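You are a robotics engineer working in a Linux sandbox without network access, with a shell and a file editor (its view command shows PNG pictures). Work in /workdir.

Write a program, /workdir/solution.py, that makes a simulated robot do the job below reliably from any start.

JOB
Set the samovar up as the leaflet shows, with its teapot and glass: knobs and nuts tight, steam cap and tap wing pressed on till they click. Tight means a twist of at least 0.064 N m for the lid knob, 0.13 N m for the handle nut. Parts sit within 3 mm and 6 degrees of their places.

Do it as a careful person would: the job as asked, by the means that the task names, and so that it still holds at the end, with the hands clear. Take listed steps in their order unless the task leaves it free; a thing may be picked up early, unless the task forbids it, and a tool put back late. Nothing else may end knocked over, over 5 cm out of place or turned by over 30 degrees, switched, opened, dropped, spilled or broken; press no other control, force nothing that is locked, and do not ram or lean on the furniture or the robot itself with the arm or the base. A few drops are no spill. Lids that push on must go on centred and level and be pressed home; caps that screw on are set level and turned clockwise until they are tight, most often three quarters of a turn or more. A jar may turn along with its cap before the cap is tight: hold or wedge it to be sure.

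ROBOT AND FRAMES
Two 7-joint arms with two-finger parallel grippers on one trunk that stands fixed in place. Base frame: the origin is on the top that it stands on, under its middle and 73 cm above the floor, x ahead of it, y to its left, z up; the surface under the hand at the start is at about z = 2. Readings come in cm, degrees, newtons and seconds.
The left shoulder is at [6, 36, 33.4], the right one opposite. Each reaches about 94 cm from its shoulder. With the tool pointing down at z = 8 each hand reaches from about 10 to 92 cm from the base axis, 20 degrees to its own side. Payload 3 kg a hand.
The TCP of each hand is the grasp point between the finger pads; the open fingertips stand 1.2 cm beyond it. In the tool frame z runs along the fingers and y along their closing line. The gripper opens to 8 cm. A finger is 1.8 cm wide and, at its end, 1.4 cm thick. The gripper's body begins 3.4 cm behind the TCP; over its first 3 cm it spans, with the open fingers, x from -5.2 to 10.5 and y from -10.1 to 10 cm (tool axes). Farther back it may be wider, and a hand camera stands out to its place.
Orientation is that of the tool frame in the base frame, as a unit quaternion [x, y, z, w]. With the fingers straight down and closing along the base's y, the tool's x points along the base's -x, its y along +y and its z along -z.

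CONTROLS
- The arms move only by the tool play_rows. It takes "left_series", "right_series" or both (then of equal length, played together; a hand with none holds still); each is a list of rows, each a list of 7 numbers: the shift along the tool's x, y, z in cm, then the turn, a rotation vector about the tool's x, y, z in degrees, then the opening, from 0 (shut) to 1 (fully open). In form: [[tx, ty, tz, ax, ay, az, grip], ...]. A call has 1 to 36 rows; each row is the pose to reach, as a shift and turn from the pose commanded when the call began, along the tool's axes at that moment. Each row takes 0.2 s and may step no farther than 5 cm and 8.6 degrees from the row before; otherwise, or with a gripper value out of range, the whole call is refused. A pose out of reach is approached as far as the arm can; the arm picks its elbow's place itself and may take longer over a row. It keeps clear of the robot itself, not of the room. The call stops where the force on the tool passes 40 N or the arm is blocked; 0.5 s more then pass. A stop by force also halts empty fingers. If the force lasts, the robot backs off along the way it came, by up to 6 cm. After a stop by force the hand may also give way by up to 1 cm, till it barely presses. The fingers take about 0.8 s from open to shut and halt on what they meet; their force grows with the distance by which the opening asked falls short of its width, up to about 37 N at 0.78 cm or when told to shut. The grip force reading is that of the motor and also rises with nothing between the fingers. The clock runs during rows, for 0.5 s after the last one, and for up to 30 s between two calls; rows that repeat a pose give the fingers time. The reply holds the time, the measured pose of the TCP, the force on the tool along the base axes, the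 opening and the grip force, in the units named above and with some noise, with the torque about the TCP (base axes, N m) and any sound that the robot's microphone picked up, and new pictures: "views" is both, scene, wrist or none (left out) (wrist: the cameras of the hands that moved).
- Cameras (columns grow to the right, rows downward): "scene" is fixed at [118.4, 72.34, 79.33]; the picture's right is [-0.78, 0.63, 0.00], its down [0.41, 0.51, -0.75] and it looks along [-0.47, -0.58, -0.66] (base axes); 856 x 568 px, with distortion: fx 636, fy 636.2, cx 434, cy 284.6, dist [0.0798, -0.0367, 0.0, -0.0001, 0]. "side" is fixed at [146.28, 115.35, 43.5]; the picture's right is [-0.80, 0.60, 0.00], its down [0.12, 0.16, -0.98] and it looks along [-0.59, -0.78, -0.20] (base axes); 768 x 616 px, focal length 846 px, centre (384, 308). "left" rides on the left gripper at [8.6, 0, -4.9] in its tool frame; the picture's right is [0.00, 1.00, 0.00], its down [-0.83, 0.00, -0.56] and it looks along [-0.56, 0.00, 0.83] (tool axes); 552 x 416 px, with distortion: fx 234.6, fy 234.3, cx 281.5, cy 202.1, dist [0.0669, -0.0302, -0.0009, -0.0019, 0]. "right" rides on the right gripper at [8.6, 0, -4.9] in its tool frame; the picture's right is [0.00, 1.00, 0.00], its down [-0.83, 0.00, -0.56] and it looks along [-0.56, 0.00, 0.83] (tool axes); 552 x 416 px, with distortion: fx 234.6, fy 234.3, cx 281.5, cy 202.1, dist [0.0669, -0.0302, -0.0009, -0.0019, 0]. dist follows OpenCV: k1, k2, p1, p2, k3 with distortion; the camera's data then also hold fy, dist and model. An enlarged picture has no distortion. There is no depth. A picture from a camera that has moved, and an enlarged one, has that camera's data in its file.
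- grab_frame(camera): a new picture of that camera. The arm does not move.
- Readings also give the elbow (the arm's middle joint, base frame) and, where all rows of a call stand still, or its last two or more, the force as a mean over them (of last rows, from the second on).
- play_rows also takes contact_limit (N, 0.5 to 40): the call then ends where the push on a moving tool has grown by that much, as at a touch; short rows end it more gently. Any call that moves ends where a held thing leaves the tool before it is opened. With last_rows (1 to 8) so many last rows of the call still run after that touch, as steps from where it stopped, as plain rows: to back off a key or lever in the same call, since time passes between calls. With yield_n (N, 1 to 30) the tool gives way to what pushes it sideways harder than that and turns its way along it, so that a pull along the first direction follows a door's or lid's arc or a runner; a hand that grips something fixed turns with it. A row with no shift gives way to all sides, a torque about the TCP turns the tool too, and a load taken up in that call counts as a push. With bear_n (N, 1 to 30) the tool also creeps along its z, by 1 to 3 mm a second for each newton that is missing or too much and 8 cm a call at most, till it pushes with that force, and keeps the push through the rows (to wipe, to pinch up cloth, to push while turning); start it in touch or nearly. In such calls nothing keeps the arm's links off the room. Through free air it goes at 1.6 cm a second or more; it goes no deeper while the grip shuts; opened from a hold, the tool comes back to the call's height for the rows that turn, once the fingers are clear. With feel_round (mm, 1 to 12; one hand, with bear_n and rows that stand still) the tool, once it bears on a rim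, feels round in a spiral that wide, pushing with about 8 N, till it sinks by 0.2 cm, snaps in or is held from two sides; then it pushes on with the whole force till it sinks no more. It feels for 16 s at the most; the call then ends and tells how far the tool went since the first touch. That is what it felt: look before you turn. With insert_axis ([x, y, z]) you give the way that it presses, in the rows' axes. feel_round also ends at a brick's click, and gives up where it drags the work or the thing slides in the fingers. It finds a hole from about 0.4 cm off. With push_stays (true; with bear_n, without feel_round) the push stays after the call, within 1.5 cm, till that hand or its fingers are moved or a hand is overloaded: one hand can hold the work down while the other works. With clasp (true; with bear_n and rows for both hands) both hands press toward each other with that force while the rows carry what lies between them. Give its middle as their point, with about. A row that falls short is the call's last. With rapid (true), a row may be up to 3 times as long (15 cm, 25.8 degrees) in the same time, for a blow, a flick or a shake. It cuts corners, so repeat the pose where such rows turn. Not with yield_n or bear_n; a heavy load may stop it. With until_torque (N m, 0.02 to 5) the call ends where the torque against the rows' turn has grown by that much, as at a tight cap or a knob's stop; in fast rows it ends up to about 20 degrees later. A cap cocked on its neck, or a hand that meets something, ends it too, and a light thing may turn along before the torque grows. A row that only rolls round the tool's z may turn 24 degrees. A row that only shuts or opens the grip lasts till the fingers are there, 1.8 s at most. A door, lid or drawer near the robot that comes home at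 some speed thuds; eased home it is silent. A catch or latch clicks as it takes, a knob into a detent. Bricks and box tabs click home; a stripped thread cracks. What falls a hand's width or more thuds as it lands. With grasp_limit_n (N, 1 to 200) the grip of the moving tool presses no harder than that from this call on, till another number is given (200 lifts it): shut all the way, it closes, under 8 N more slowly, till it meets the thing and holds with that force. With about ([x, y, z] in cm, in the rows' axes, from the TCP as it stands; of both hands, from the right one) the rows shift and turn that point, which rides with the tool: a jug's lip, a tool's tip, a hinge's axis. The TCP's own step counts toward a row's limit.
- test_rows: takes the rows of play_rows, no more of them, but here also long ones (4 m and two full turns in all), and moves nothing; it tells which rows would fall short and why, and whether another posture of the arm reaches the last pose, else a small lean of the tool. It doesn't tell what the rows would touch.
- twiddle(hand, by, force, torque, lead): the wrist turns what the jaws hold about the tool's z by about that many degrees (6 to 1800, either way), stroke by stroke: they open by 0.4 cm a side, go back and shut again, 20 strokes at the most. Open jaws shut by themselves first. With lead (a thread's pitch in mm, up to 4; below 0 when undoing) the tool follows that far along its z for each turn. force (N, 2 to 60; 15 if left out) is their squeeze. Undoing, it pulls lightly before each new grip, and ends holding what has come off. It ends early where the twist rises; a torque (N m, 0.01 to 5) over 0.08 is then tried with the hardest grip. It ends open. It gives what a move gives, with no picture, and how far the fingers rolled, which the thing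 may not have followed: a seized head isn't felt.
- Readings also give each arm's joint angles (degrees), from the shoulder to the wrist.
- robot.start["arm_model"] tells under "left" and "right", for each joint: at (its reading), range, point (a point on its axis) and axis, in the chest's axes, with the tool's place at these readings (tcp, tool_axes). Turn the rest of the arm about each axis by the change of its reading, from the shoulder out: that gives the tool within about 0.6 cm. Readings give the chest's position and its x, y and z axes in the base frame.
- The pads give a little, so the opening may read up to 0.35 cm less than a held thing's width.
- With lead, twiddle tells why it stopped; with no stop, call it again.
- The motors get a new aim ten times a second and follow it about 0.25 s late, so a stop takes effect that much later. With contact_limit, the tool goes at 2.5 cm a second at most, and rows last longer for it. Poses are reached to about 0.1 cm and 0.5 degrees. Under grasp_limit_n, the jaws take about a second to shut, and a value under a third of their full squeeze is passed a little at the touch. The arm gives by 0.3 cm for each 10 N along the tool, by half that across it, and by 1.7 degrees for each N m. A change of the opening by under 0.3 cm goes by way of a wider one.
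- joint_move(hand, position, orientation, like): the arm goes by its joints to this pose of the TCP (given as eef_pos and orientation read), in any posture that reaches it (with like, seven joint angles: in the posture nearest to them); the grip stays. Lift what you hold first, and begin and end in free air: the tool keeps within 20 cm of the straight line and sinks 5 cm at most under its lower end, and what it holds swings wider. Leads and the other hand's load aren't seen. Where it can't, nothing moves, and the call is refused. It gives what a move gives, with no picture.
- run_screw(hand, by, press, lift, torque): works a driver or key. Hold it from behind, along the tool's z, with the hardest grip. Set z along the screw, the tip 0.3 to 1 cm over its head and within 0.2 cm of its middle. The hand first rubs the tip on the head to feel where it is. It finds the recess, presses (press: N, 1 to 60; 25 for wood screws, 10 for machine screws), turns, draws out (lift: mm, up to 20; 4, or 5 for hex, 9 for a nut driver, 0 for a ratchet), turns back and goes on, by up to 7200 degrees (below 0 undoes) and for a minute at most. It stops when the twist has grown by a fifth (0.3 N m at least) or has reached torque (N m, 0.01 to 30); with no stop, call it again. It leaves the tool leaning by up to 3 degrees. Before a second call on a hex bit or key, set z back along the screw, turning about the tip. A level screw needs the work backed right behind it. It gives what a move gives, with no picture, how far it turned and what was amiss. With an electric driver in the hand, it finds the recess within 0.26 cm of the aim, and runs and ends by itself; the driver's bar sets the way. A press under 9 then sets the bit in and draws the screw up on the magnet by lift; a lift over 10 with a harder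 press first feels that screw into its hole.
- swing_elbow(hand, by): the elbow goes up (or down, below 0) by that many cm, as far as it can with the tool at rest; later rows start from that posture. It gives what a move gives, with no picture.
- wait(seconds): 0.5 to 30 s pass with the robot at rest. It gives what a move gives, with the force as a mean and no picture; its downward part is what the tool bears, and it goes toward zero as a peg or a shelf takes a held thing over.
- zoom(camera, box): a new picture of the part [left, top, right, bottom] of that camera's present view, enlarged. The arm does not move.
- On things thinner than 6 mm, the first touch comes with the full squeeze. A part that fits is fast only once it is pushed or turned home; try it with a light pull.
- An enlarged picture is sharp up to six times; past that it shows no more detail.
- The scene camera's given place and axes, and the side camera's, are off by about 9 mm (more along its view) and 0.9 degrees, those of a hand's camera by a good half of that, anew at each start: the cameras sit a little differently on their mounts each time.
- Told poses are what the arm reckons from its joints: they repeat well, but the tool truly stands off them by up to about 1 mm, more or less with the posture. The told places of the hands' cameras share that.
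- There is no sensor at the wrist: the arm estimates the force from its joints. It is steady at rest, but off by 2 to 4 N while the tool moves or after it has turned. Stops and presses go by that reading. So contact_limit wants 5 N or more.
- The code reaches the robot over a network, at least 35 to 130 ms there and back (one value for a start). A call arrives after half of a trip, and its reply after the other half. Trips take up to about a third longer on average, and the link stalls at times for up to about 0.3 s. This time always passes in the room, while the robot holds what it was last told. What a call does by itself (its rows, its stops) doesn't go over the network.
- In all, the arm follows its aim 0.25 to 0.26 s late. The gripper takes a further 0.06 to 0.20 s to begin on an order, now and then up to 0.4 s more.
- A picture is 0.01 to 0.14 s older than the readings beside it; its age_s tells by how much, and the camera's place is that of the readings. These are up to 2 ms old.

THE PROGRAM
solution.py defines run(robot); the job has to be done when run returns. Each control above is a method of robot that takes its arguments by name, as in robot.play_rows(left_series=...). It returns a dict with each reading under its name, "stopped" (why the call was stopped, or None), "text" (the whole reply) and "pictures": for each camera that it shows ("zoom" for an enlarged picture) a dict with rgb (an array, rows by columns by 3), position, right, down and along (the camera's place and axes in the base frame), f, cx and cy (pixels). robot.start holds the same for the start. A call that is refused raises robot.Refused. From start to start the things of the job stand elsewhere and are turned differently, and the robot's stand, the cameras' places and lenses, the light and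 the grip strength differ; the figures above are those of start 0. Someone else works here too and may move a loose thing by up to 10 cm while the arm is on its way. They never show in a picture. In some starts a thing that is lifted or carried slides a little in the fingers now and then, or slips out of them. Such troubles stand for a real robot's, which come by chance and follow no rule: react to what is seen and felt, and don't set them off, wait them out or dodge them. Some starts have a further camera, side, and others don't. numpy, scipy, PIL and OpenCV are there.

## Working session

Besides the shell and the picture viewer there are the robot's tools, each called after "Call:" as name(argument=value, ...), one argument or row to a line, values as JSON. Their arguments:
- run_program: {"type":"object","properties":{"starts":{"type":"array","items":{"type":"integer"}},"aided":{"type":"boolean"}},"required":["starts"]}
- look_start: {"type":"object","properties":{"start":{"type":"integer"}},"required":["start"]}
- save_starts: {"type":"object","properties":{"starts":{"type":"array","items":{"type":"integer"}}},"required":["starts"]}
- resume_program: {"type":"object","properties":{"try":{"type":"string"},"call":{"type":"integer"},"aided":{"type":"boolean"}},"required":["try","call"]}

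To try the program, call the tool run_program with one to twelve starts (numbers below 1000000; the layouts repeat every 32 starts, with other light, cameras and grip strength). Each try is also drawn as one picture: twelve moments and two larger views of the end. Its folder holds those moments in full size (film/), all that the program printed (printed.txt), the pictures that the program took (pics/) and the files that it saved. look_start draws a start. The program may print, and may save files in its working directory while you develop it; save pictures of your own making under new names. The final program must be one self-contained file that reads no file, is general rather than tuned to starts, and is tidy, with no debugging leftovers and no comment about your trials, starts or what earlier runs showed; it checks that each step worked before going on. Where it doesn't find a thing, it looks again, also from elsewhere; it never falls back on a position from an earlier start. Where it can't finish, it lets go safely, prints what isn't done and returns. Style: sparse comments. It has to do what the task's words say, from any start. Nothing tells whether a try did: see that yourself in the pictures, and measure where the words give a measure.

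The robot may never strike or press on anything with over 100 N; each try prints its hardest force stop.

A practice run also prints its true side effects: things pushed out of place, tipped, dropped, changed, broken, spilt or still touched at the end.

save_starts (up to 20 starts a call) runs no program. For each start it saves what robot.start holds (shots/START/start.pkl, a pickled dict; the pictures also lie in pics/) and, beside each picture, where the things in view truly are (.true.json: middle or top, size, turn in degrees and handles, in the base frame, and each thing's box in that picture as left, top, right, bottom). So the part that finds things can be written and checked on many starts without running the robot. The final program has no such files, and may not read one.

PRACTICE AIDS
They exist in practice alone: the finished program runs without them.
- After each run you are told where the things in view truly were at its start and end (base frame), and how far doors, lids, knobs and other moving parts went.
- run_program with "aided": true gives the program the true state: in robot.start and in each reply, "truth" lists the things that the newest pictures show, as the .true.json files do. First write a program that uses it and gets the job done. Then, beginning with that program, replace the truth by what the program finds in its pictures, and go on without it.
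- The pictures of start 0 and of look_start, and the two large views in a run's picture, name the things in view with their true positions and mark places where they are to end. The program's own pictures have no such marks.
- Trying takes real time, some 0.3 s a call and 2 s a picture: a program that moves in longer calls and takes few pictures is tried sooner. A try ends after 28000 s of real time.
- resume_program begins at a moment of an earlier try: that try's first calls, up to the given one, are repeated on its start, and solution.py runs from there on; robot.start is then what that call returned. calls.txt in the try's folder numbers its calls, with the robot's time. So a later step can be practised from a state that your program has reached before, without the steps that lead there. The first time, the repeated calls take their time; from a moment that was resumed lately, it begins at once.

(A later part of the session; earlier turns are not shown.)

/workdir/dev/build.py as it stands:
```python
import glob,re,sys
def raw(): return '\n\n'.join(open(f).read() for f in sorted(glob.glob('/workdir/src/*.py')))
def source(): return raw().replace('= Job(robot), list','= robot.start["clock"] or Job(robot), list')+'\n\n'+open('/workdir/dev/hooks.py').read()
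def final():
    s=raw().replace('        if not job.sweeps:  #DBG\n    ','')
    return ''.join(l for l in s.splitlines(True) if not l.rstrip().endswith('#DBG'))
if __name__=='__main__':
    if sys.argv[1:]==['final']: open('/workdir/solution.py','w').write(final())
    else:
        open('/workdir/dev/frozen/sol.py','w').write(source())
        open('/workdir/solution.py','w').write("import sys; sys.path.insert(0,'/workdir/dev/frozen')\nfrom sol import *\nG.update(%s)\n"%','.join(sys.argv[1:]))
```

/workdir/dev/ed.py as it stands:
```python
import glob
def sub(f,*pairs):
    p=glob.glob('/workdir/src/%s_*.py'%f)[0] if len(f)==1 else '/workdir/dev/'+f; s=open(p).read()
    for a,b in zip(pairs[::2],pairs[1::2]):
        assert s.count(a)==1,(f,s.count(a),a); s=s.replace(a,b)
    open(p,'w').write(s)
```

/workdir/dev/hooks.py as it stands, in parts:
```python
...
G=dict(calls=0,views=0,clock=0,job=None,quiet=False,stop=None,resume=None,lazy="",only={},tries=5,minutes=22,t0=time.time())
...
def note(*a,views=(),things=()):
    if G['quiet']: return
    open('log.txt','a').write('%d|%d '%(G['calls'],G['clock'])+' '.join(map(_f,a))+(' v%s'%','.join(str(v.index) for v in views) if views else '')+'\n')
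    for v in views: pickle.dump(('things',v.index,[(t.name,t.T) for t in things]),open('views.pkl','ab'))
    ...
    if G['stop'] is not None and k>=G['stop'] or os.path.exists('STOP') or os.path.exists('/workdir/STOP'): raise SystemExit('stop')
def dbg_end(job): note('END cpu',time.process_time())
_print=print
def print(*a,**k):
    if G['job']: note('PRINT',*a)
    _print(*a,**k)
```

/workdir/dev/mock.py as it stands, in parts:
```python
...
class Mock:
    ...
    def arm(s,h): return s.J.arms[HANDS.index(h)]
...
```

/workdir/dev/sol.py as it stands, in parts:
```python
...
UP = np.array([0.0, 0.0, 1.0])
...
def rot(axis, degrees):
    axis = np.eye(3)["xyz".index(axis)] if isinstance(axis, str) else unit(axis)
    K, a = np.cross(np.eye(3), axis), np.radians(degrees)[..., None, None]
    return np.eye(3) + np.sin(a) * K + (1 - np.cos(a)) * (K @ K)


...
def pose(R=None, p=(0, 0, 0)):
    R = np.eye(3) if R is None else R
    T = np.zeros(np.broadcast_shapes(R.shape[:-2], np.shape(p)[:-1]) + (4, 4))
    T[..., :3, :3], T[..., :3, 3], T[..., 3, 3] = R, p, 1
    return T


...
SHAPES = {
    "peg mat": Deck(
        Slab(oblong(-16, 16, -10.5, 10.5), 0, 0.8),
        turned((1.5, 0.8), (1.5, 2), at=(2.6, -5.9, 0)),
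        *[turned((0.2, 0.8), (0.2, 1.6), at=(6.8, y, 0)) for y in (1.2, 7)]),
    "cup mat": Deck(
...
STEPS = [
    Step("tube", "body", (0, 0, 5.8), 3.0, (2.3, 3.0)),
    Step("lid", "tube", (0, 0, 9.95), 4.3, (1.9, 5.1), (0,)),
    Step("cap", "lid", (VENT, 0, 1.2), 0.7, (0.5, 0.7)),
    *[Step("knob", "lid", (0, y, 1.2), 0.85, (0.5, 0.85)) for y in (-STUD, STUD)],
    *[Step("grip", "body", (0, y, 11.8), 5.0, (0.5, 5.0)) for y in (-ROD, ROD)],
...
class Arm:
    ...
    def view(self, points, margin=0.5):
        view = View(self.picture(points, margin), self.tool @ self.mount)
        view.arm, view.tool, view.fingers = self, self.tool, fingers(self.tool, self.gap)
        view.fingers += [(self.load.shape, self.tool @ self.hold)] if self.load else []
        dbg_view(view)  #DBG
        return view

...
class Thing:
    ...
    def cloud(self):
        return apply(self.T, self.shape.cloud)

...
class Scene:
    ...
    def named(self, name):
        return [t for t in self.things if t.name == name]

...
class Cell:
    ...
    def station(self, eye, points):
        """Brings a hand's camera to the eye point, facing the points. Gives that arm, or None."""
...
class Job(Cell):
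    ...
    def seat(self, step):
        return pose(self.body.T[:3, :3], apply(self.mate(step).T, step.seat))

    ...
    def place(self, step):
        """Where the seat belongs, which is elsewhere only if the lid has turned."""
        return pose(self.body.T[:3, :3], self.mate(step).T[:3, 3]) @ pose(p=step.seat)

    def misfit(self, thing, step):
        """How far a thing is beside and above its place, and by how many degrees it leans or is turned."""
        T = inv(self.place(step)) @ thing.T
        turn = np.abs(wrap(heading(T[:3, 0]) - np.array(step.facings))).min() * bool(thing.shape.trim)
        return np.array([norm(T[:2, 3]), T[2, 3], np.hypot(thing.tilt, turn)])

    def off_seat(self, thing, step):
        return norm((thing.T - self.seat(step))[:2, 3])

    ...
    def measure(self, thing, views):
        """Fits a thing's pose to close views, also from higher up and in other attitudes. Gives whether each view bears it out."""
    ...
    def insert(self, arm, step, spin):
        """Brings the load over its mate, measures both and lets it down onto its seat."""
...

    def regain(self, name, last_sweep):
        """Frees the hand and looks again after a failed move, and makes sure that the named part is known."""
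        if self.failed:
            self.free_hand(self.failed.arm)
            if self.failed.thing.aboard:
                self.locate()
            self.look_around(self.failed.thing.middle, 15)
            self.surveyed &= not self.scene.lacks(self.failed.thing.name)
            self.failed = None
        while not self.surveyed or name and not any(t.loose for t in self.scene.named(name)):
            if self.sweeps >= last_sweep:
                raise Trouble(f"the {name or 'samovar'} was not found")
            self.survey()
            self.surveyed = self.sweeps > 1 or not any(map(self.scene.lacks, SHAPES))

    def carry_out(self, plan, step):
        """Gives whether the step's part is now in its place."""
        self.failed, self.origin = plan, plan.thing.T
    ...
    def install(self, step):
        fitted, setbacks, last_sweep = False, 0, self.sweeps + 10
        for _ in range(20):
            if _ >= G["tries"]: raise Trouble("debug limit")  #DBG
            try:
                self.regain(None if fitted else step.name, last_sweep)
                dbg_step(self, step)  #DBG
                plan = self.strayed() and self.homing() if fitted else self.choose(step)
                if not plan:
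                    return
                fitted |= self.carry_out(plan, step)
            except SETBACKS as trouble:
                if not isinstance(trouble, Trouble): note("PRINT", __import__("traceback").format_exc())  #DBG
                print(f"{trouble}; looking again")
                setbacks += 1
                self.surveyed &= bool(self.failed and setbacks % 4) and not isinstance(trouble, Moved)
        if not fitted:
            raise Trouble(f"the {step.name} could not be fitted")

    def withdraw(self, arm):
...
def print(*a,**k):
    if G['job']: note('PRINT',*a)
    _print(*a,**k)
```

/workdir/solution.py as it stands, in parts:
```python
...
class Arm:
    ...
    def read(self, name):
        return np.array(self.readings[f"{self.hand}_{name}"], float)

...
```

Call:
run_program(
  starts=[47195,50235,51202,52229,53259,54284],
)

```text
start 47195: the program ran to its end; ended at 1504 s after 760 calls; force stops 0; side effects: none; picture: runs/045_start47195/film.png
truly, at the start (base frame, cm): samovar body middle [61.6, 4.6, 10.4], turned 104.0 degrees; fire tube middle [82.7, -29.5, 10.3], turned -77.0 degrees; samovar lid middle [52.3, -18.6, 4.1], turned 1.0 degrees; handle grip middle [68.9, -25.1, 4.8], turned 96.0 degrees; handle grip middle [61.6, -10.0, 3.0], turned 176.0 degrees; samovar crown middle [47.6, 27.6, 3.9], turned 163.0 degrees; tap spindle middle [78.6, 26.1, 4.9], turned 117.0 degrees; small teapot middle [61.1, 39.3, 6.3], turned 180.0 degrees; tea strainer middle [67.6, 31.3, 5.0], turned -2.0 degrees; small teapot lid middle [84.7, 10.1, 3.6], turned 25.0 degrees; glass holder middle [78.1, 50.7, 3.8], turned 53.0 degrees; waisted tea glass middle [75.3, 36.5, 6.4], turned -95.0 degrees; lid knob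 middle [71.6, -43.6, 3.2], turned -100.0 degrees; handle nut middle [78.9, -12.1, 2.9], turned 0.0 degrees; lid knob middle [79.9, -2.4, 3.2], turned -46.0 degrees; handle nut middle [78.5, -37.9, 2.9], turned 89.0 degrees
truly, at the end (base frame, cm): samovar body middle [61.6, 4.6, 10.4], turned 104.0 degrees; fire tube middle [56.8, 3.4, 15.3], turned -73.0 degrees; samovar lid middle [56.9, 3.4, 19.2], turned 104.0 degrees; handle grip middle [59.3, -6.5, 15.8], turned 78.0 degrees; handle grip middle [54.4, 13.2, 15.8], turned 111.0 degrees; samovar crown middle [56.8, 3.4, 23.3], turned 158.0 degrees; tap spindle middle [66.5, 5.8, 11.8], turned 112.0 degrees; small teapot middle [56.8, 3.4, 28.1], turned 105.0 degrees; tea strainer middle [56.8, 3.5, 29.8], turned -7.0 degrees; small teapot lid middle [56.9, 3.5, 32.9], turned 29.0 degrees; glass holder middle [68.7, 13.4, 4.4], turned 104.0 degrees; waisted tea glass middle [69.1, 12.4, 6.7], turned -90.0 degrees; lid knob middle [55.8, 7.8, 20.2], turned -87.0 degrees; handle nut middle [54.3, 13.2, 18.7], turned -142.0 degrees; lid knob middle [58.0, -1.1, 20.2], turned 69.0 degrees; handle nut middle [59.3, -6.5, 18.7], turned 167.0 degrees
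the nut is not where it was; looking again
The samovar is set up.

start 50235: the program ran to its end; ended at 1357 s after 706 calls; force stops 0; side effects: none; picture: runs/045_start50235/film.png
truly, at the start (base frame, cm): samovar body middle [61.6, 4.6, 10.4], turned 104.0 degrees; fire tube middle [82.7, -29.5, 10.3], turned -77.0 degrees; samovar lid middle [52.3, -18.6, 4.1], turned 1.0 degrees; handle grip middle [68.9, -25.1, 4.8], turned 96.0 degrees; handle grip middle [61.6, -10.0, 3.0], turned 176.0 degrees; samovar crown middle [47.6, 27.6, 3.9], turned 163.0 degrees; tap spindle middle [78.6, 26.1, 4.9], turned 117.0 degrees; small teapot middle [61.1, 39.3, 6.3], turned 180.0 degrees; tea strainer middle [67.6, 31.3, 5.0], turned -2.0 degrees; small teapot lid middle [84.7, 10.1, 3.6], turned 25.0 degrees; glass holder middle [78.1, 50.7, 3.8], turned 53.0 degrees; waisted tea glass middle [75.3, 36.5, 6.4], turned -95.0 degrees; lid knob middle [71.6, -43.6, 3.2], turned -100.0 degrees; handle nut middle [78.9, -12.1, 2.9], turned 0.0 degrees; lid knob middle [79.9, -2.4, 3.2], turned -46.0 degrees; handle nut middle [78.5, -37.9, 2.9], turned 89.0 degrees
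truly, at the end (base frame, cm): samovar body middle [61.6, 4.6, 10.4], turned 104.0 degrees; fire tube middle [56.8, 3.4, 15.3], turned -72.0 degrees; samovar lid middle [56.8, 3.3, 19.2], turned 104.0 degrees; handle grip middle [59.3, -6.5, 15.8], turned 78.0 degrees; handle grip middle [54.3, 13.2, 15.8], turned 141.0 degrees; samovar crown middle [56.7, 3.3, 23.3], turned 158.0 degrees; tap spindle middle [66.5, 5.8, 11.8], turned 111.0 degrees; small teapot middle [56.7, 3.3, 28.1], turned 105.0 degrees; tea strainer middle [56.8, 3.3, 29.8], turned 3.0 degrees; small teapot lid middle [56.8, 3.3, 32.9], turned 29.0 degrees; glass holder middle [68.7, 13.4, 4.4], turned 104.0 degrees; waisted tea glass middle [69.0, 12.4, 6.7], turned -101.0 degrees; lid knob middle [55.7, 7.8, 20.2], turned -87.0 degrees; handle nut middle [54.3, 13.2, 18.7], turned 127.0 degrees; lid knob middle [57.9, -1.2, 20.2], turned -30.0 degrees; handle nut middle [59.3, -6.5, 18.7], turned 119.0 degrees
The samovar is set up.

start 51202: the program ran to its end; ended at 1236 s after 656 calls; force stops 0; side effects: none; picture: runs/045_start51202/film.png
truly, at the start (base frame, cm): samovar body middle [60.5, -6.0, 10.4], turned 101.0 degrees; fire tube middle [68.7, -38.0, 10.3], turned -94.0 degrees; samovar lid middle [57.1, -39.5, 4.2], turned -86.0 degrees; handle grip middle [83.0, -31.1, 4.8], turned 163.0 degrees; handle grip middle [80.7, -4.9, 4.0], turned 154.0 degrees; samovar crown middle [52.0, 14.9, 4.4], turned -17.0 degrees; tap spindle middle [89.5, 29.9, 4.1], turned 179.0 degrees; small teapot middle [58.8, 27.9, 6.3], turned 177.0 degrees; tea strainer middle [60.4, 16.4, 5.0], turned 94.0 degrees; small teapot lid middle [82.3, 15.2, 4.4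], turned -169.0 degrees; glass holder middle [73.0, 27.6, 4.6], turned 24.0 degrees; waisted tea glass middle [71.5, 41.5, 5.6], turned -10.0 degrees; lid knob middle [52.4, -25.3, 2.9], turned -84.0 degrees; handle nut middle [85.5, -49.2, 2.9], turned 120.0 degrees; lid knob middle [72.8, -32.5, 4.0], turned 71.0 degrees; handle nut middle [85.2, 3.5, 2.9], turned 124.0 degrees
truly, at the end (base frame, cm): samovar body middle [60.4, -6.1, 10.4], turned 101.0 degrees; fire tube middle [55.5, -7.0, 15.3], turned -94.0 degrees; samovar lid middle [55.6, -7.0, 19.2], turned 102.0 degrees; handle grip middle [57.5, -17.1, 15.8], turned 153.0 degrees; handle grip middle [53.7, 3.0, 15.8], turned 74.0 degrees; samovar crown middle [55.6, -7.0, 23.3], turned -16.0 degrees; tap spindle middle [65.4, -5.2, 11.8], turned 23.0 degrees; small teapot middle [55.5, -7.1, 28.1], turned 101.0 degrees; tea strainer middle [55.6, -7.1, 29.8], turned 95.0 degrees; small teapot lid middle [55.5, -7.1, 32.9], turned -170.0 degrees; glass holder middle [68.0, 2.2, 4.4], turned 100.0 degrees; waisted tea glass middle [68.2, 1.2, 6.7], turned 21.0 degrees; lid knob middle [54.7, -2.5, 20.2], turned -116.0 degrees; handle nut middle [57.4, -17.1, 18.7], turned -25.0 degrees; lid knob middle [56.6, -11.6, 20.2], turned 75.0 degrees; handle nut middle [53.6, 3.0, 18.7], turned -37.0 degrees
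joint_move was refused: it found no way there; nothing moved; looking again
The samovar is set up.

start 52229: the program ran to its end; ended at 1218 s after 610 calls; force stops 0; side effects: none; picture: runs/045_start52229/film.png
truly, at the start (base frame, cm): samovar body middle [71.1, 5.0, 10.4], turned 89.0 degrees; fire tube middle [75.5, -23.0, 10.3], turned 39.0 degrees; samovar lid middle [63.5, -16.1, 4.2], turned 118.0 degrees; handle grip middle [48.9, -15.9, 4.0], turned 153.0 degrees; handle grip middle [68.5, -39.4, 4.0], turned 134.0 degrees; samovar crown middle [64.9, 28.0, 4.7], turned 10.0 degrees; tap spindle middle [58.2, 32.1, 4.9], turned 56.0 degrees; small teapot middle [61.1, 39.3, 6.3], turned -180.0 degrees; tea strainer middle [49.4, 26.3, 4.2], turned -33.0 degrees; small teapot lid middle [73.5, 34.5, 4.4], turned -90.0 degrees; glass holder middle [85.9, 21.3, 4.1], turned -16.0 degrees; waisted tea glass middle [57.6, 23.9, 6.4], turned 75.0 degrees; lid knob middle [75.3, -12.3, 3.2], turned -177.0 degrees; handle nut middle [65.8, -31.2, 3.7], turned 145.0 degrees; lid knob middle [74.9, -17.5, 4.0], turned 28.0 degrees; handle nut middle [82.5, -38.9, 2.9], turned 23.0 degrees
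truly, at the end (base frame, cm): samovar body middle [70.9, 5.1, 10.4], turned 90.0 degrees; fire tube middle [66.0, 5.1, 15.3], turned 39.0 degrees; samovar lid middle [66.0, 5.0, 19.2], turned 90.0 degrees; handle grip middle [65.9, -5.0, 15.8], turned 98.0 degrees; handle grip middle [65.9, 15.3, 15.8], turned 146.0 degrees; samovar crown middle [66.0, 5.0, 23.3], turned 10.0 degrees; tap spindle middle [76.0, 5.1, 11.8], turned 146.0 degrees; small teapot middle [66.0, 4.9, 28.1], turned 90.0 degrees; tea strainer middle [66.0, 5.0, 29.8], turned -33.0 degrees; small teapot lid middle [66.0, 5.0, 32.9], turned -90.0 degrees; glass holder middle [79.9, 11.9, 4.4], turned 88.0 degrees; waisted tea glass middle [80.0, 10.9, 6.7], turned 85.0 degrees; lid knob middle [66.0, 9.6, 20.2], turned 111.0 degrees; handle nut middle [65.9, -5.1, 18.7], turned 140.0 degrees; lid knob middle [66.0, 0.4, 20.2], turned -58.0 degrees; handle nut middle [65.9, 15.3, 18.7], turned 131.0 degrees
The samovar is set up.

start 53259: the program ran to its end; ended at 1346 s after 704 calls; force stops 0; side effects: none; picture: runs/045_start53259/film.png
truly, at the start (base frame, cm): samovar body middle [67.0, -4.7, 10.4], turned 90.0 degrees; fire tube middle [73.9, -54.6, 3.8], turned -180.0 degrees; samovar lid middle [64.2, -33.1, 4.2], turned -177.0 degrees; handle grip middle [77.3, -19.7, 4.0], turned 169.0 degrees; handle grip middle [55.2, -19.2, 4.0], turned -43.0 degrees; samovar crown middle [47.7, 9.0, 3.9], turned 116.0 degrees; tap spindle middle [75.6, 33.6, 4.9], turned 83.0 degrees; small teapot middle [62.0, 30.1, 6.3], turned 146.0 degrees; tea strainer middle [46.0, 20.8, 4.2], turned -51.0 degrees; small teapot lid middle [81.4, 40.2, 3.6], turned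 -53.0 degrees; glass holder middle [76.3, 23.0, 4.6], turned -50.0 degrees; waisted tea glass middle [59.5, 16.0, 6.4], turned -35.0 degrees; lid knob middle [84.4, -6.3, 3.2], turned 10.0 degrees; handle nut middle [77.2, -38.4, 3.7], turned 55.0 degrees; lid knob middle [50.5, -21.1, 3.2], turned 88.0 degrees; handle nut middle [78.4, -29.1, 3.7], turned 59.0 degrees
truly, at the end (base frame, cm): samovar body middle [67.0, -4.7, 10.4], turned 90.0 degrees; fire tube middle [62.0, -4.8, 15.3], turned -76.0 degrees; samovar lid middle [62.1, -4.7, 19.2], turned 90.0 degrees; handle grip middle [62.0, 5.4, 15.8], turned -81.0 degrees; handle grip middle [62.0, -14.8, 15.8], turned -43.0 degrees; samovar crown middle [62.1, -4.8, 23.3], turned 116.0 degrees; tap spindle middle [72.0, -4.8, 11.8], turned 103.0 degrees; small teapot middle [62.1, -4.8, 28.1], turned 89.0 degrees; tea strainer middle [62.1, -4.7, 29.8], turned -51.0 degrees; small teapot lid middle [62.2, -4.8, 32.9], turned -54.0 degrees; glass holder middle [76.0, 2.1, 4.4], turned 90.0 degrees; waisted tea glass middle [76.0, 1.0, 6.7], turned -135.0 degrees; lid knob middle [62.1, -0.1, 20.2], turned 80.0 degrees; handle nut middle [62.0, 5.5, 18.7], turned 103.0 degrees; lid knob middle [62.1, -9.3, 20.2], turned 27.0 degrees; handle nut middle [62.0, -14.9, 18.7], turned 55.0 degrees
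The samovar is set up.

start 54284: the program ran to its end; ended at 1258 s after 634 calls; force stops 0; side effects: none; picture: runs/045_start54284/film.png
truly, at the start (base frame, cm): samovar body middle [58.5, 2.7, 10.4], turned -87.0 degrees; fire tube middle [80.9, -7.3, 9.5], turned 92.0 degrees; samovar lid middle [57.0, -27.6, 4.2], turned 87.0 degrees; handle grip middle [77.5, -39.7, 4.0], turned 119.0 degrees; handle grip middle [71.1, -41.3, 4.0], turned 21.0 degrees; samovar crown middle [63.7, 42.0, 4.7], turned 96.0 degrees; tap spindle middle [53.8, 43.0, 4.9], turned 174.0 degrees; small teapot middle [83.8, 24.3, 6.3], turned 79.0 degrees; tea strainer middle [84.6, 48.8, 4.2], turned 158.0 degrees; small teapot lid middle [82.6, 38.5, 4.4], turned 120.0 degrees; glass holder middle [78.9, 1.4, 3.8], turned -106.0 degrees; waisted tea glass middle [72.1, 18.8, 5.6], turned -82.0 degrees; lid knob middle [83.9, -31.5, 4.0], turned -20.0 degrees; handle nut middle [65.9, -33.9, 3.7], turned 3.0 degrees; lid knob middle [77.5, 12.9, 3.2], turned 38.0 degrees; handle nut middle [79.0, -31.8, 3.7], turned 107.0 degrees
truly, at the end (base frame, cm): samovar body middle [58.5, 2.7, 10.4], turned -87.0 degrees; fire tube middle [63.5, 3.0, 15.3], turned 95.0 degrees; samovar lid middle [63.4, 3.1, 19.2], turned -87.0 degrees; handle grip middle [62.9, 13.1, 15.8], turned 130.0 degrees; handle grip middle [64.0, -7.2, 15.8], turned -107.0 degrees; samovar crown middle [63.4, 3.0, 23.3], turned 99.0 degrees; tap spindle middle [53.5, 2.5, 11.8], turned 17.0 degrees; small teapot middle [63.5, 3.0, 28.1], turned -86.0 degrees; tea strainer middle [63.5, 2.9, 29.8], turned 161.0 degrees; small teapot lid middle [63.5, 2.9, 32.9], turned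 123.0 degrees; glass holder middle [49.9, -4.5, 4.4], turned -87.0 degrees; waisted tea glass middle [49.9, -3.6, 6.7], turned 168.0 degrees; lid knob middle [63.1, 7.6, 20.2], turned -116.0 degrees; handle nut middle [63.0, 13.1, 18.7], turned 21.0 degrees; lid knob middle [63.7, -1.5, 20.2], turned 15.0 degrees; handle nut middle [64.0, -7.2, 18.7], turned 153.0 degrees
The samovar is set up.
```

Call:
run_program(
  starts=[55312,56338,57363],
)

```text
start 55312: the program ran to its end; ended at 1430 s after 717 calls; force stops 0; side effects: none; picture: runs/046_start55312/film.png
truly, at the start (base frame, cm): samovar body middle [60.9, 1.5, 10.4], turned 88.0 degrees; fire tube middle [82.0, -31.4, 10.3], turned 62.0 degrees; samovar lid middle [60.9, -21.7, 4.2], turned 89.0 degrees; handle grip middle [85.6, -6.1, 4.0], turned 151.0 degrees; handle grip middle [82.4, 12.1, 4.0], turned -99.0 degrees; samovar crown middle [54.2, 31.0, 4.7], turned 138.0 degrees; tap spindle middle [69.8, 18.7, 4.1], turned -84.0 degrees; small teapot middle [61.3, 40.6, 6.3], turned 179.0 degrees; tea strainer middle [82.5, 26.9, 5.0], turned 135.0 degrees; small teapot lid middle [73.7, 35.5, 4.4], turned -91.0 degrees; glass holder middle [87.8, 42.3, 4.1], turned -56.0 degrees; waisted tea glass middle [79.6, 45.3, 6.4], turned -163.0 degrees; lid knob middle [48.9, -17.4, 3.2], turned 176.0 degrees; handle nut middle [71.7, -20.7, 3.7], turned 134.0 degrees; lid knob middle [80.4, -9.3, 3.2], turned 31.0 degrees; handle nut middle [75.2, -12.4, 2.9], turned 1.0 degrees
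truly, at the end (base frame, cm): samovar body middle [60.8, 1.4, 10.4], turned 88.0 degrees; fire tube middle [55.8, 1.6, 15.3], turned 70.0 degrees; samovar lid middle [55.9, 1.6, 19.2], turned 88.0 degrees; handle grip middle [56.2, 11.8, 15.8], turned -21.0 degrees; handle grip middle [55.5, -8.5, 15.8], turned -52.0 degrees; samovar crown middle [55.8, 1.6, 23.3], turned 136.0 degrees; tap spindle middle [65.8, 1.2, 11.8], turned -107.0 degrees; small teapot middle [55.9, 1.5, 28.1], turned 87.0 degrees; tea strainer middle [55.8, 1.5, 29.8], turned 133.0 degrees; small teapot lid middle [55.8, 1.5, 32.9], turned -93.0 degrees; glass holder middle [70.2, 7.9, 4.4], turned 87.0 degrees; waisted tea glass middle [70.2, 6.8, 6.7], turned 5.0 degrees; lid knob middle [56.1, 6.2, 20.2], turned 55.0 degrees; handle nut middle [55.5, -8.6, 18.7], turned 116.0 degrees; lid knob middle [55.8, -3.0, 20.2], turned 31.0 degrees; handle nut middle [56.3, 11.8, 18.7], turned 10.0 degrees
the fingers missed the cap; looking again
The samovar is set up.

start 56338: the program ran to its end; ended at 2479 s after 1355 calls; force stops 0; side effects: none; picture: runs/046_start56338/film.png
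truly, at the start (base frame, cm): samovar body middle [64.8, 4.2, 10.4], turned 80.0 degrees; fire tube middle [65.6, -33.8, 10.3], turned 88.0 degrees; samovar lid middle [61.1, -21.6, 4.2], turned 89.0 degrees; handle grip middle [70.0, -11.6, 4.0], turned -92.0 degrees; handle grip middle [47.5, -20.2, 4.0], turned 6.0 degrees; samovar crown middle [61.7, 27.3, 4.7], turned 1.0 degrees; tap spindle middle [85.7, 17.8, 4.1], turned 71.0 degrees; small teapot middle [58.6, 40.7, 6.3], turned -1.0 degrees; tea strainer middle [48.5, 23.4, 4.2], turned 73.0 degrees; small teapot lid middle [71.0, 47.8, 3.6], turned -106.0 degrees; glass holder middle [83.7, 31.6, 4.6], turned 67.0 degrees; waisted tea glass middle [74.3, 21.6, 5.6], turned -95.0 degrees; lid knob middle [73.7, -33.4, 4.0], turned -39.0 degrees; handle nut middle [83.3, 10.7, 2.9], turned 88.0 degrees; lid knob middle [59.5, -30.3, 4.0], turned 127.0 degrees; handle nut middle [88.3, 9.1, 2.9], turned 156.0 degrees
truly, at the end (base frame, cm): samovar body middle [64.8, 4.2, 10.4], turned 80.0 degrees; fire tube middle [59.9, 5.1, 15.3], turned 93.0 degrees; samovar lid middle [59.9, 5.1, 19.2], turned 80.0 degrees; handle grip middle [61.6, 15.1, 15.8], turned -43.0 degrees; handle grip middle [58.1, -4.9, 15.8], turned -24.0 degrees; samovar crown middle [59.9, 5.0, 23.3], turned 1.0 degrees; tap spindle middle [69.7, 3.4, 11.8], turned -139.0 degrees; small teapot middle [59.9, 5.0, 28.1], turned 77.0 degrees; tea strainer middle [65.0, -19.2, 5.0], turned 73.0 degrees; small teapot lid middle [71.0, 47.8, 3.6], turned -106.0 degrees; glass holder middle [83.7, 31.6, 4.6], turned 67.0 degrees; waisted tea glass middle [74.3, 21.6, 5.6], turned -95.0 degrees; lid knob middle [60.7, 9.6, 20.2],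 turned -83.0 degrees; handle nut middle [58.1, -5.0, 18.7], turned 22.0 degrees; lid knob middle [59.1, 0.6, 20.2], turned 59.0 degrees; handle nut middle [61.6, 15.1, 18.7], turned 52.0 degrees
the lid slipped out of the fingers; looking again
the grip slipped out of the fingers; looking again
the grip slipped out of the fingers; looking again
the teapot slipped out of the fingers; looking again
the teapot was not found; looking again
the teapot was not found; looking again
the teapot was not found; looking again
the teapot was not found; looking again
the teapot was not found; looking again
the teapot was not found; looking again
the teapot was not found; looking again
the teapot was not found; looking again
the teapot was not found; looking again
the teapot was not found; looking again
the teapot was not found; looking again
the teapot was not found; looking again
the teapot was not found; looking again
the teapot was not found; looking again
the teapot was not found; looking again
the teapot was not found; looking again
the teapot was not found; looking again
the teapot was not found; looking again
Stopped: the teapot could not be fitted. Not done: teapot, strainer, potlid, holder, glass.

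start 57363: the program ran to its end; ended at 1314 s after 678 calls; force stops 0; side effects: none; picture: runs/046_start57363/film.png
truly, at the start (base frame, cm): samovar body middle [67.0, 5.3, 10.4], turned 90.0 degrees; fire tube middle [71.0, -21.0, 10.3], turned -69.0 degrees; samovar lid middle [55.3, -14.9, 4.0], turned -167.0 degrees; handle grip middle [88.7, -18.0, 4.0], turned 5.0 degrees; handle grip middle [82.4, -34.1, 4.8], turned -150.0 degrees; samovar crown middle [73.3, 39.3, 4.7], turned 2.0 degrees; tap spindle middle [49.4, 16.6, 4.1], turned 166.0 degrees; small teapot middle [47.5, 28.4, 5.5], turned -103.0 degrees; tea strainer middle [74.9, 21.5, 4.2], turned -158.0 degrees; small teapot lid middle [73.3, 53.3, 3.6], turned 14.0 degrees; glass holder middle [86.0, 18.5, 3.8], turned 17.0 degrees; waisted tea glass middle [72.4, 30.3, 6.4], turned -72.0 degrees; lid knob middle [77.5, -33.2, 4.0], turned -122.0 degrees; handle nut middle [84.7, -2.8, 2.9], turned -87.0 degrees; lid knob middle [82.1, -40.7, 3.2], turned 126.0 degrees; handle nut middle [68.6, -37.4, 2.9], turned -23.0 degrees
truly, at the end (base frame, cm): samovar body middle [67.0, 5.3, 10.4], turned 90.0 degrees; fire tube middle [62.0, 5.3, 15.3], turned -69.0 degrees; samovar lid middle [62.1, 5.4, 19.2], turned 91.0 degrees; handle grip middle [62.0, 15.5, 15.8], turned -65.0 degrees; handle grip middle [62.0, -4.9, 15.8], turned 147.0 degrees; samovar crown middle [62.0, 5.4, 23.3], turned 1.0 degrees; tap spindle middle [72.0, 5.3, 11.8], turned 165.0 degrees; small teapot middle [62.0, 5.3, 28.1], turned 89.0 degrees; tea strainer middle [61.9, 5.4, 29.8], turned -159.0 degrees; small teapot lid middle [62.0, 5.4, 32.9], turned 13.0 degrees; glass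 holder middle [76.1, 12.1, 4.4], turned 89.0 degrees; waisted tea glass middle [76.2, 11.1, 6.7], turned -22.0 degrees; lid knob middle [62.1, 0.8, 20.2], turned -140.0 degrees; handle nut middle [62.0, 15.5, 18.7], turned -23.0 degrees; lid knob middle [62.0, 10.0, 20.2], turned -93.0 degrees; handle nut middle [62.0, -4.9, 18.7], turned -32.0 degrees
the nut is not where it was; looking again
The samovar is set up.
```

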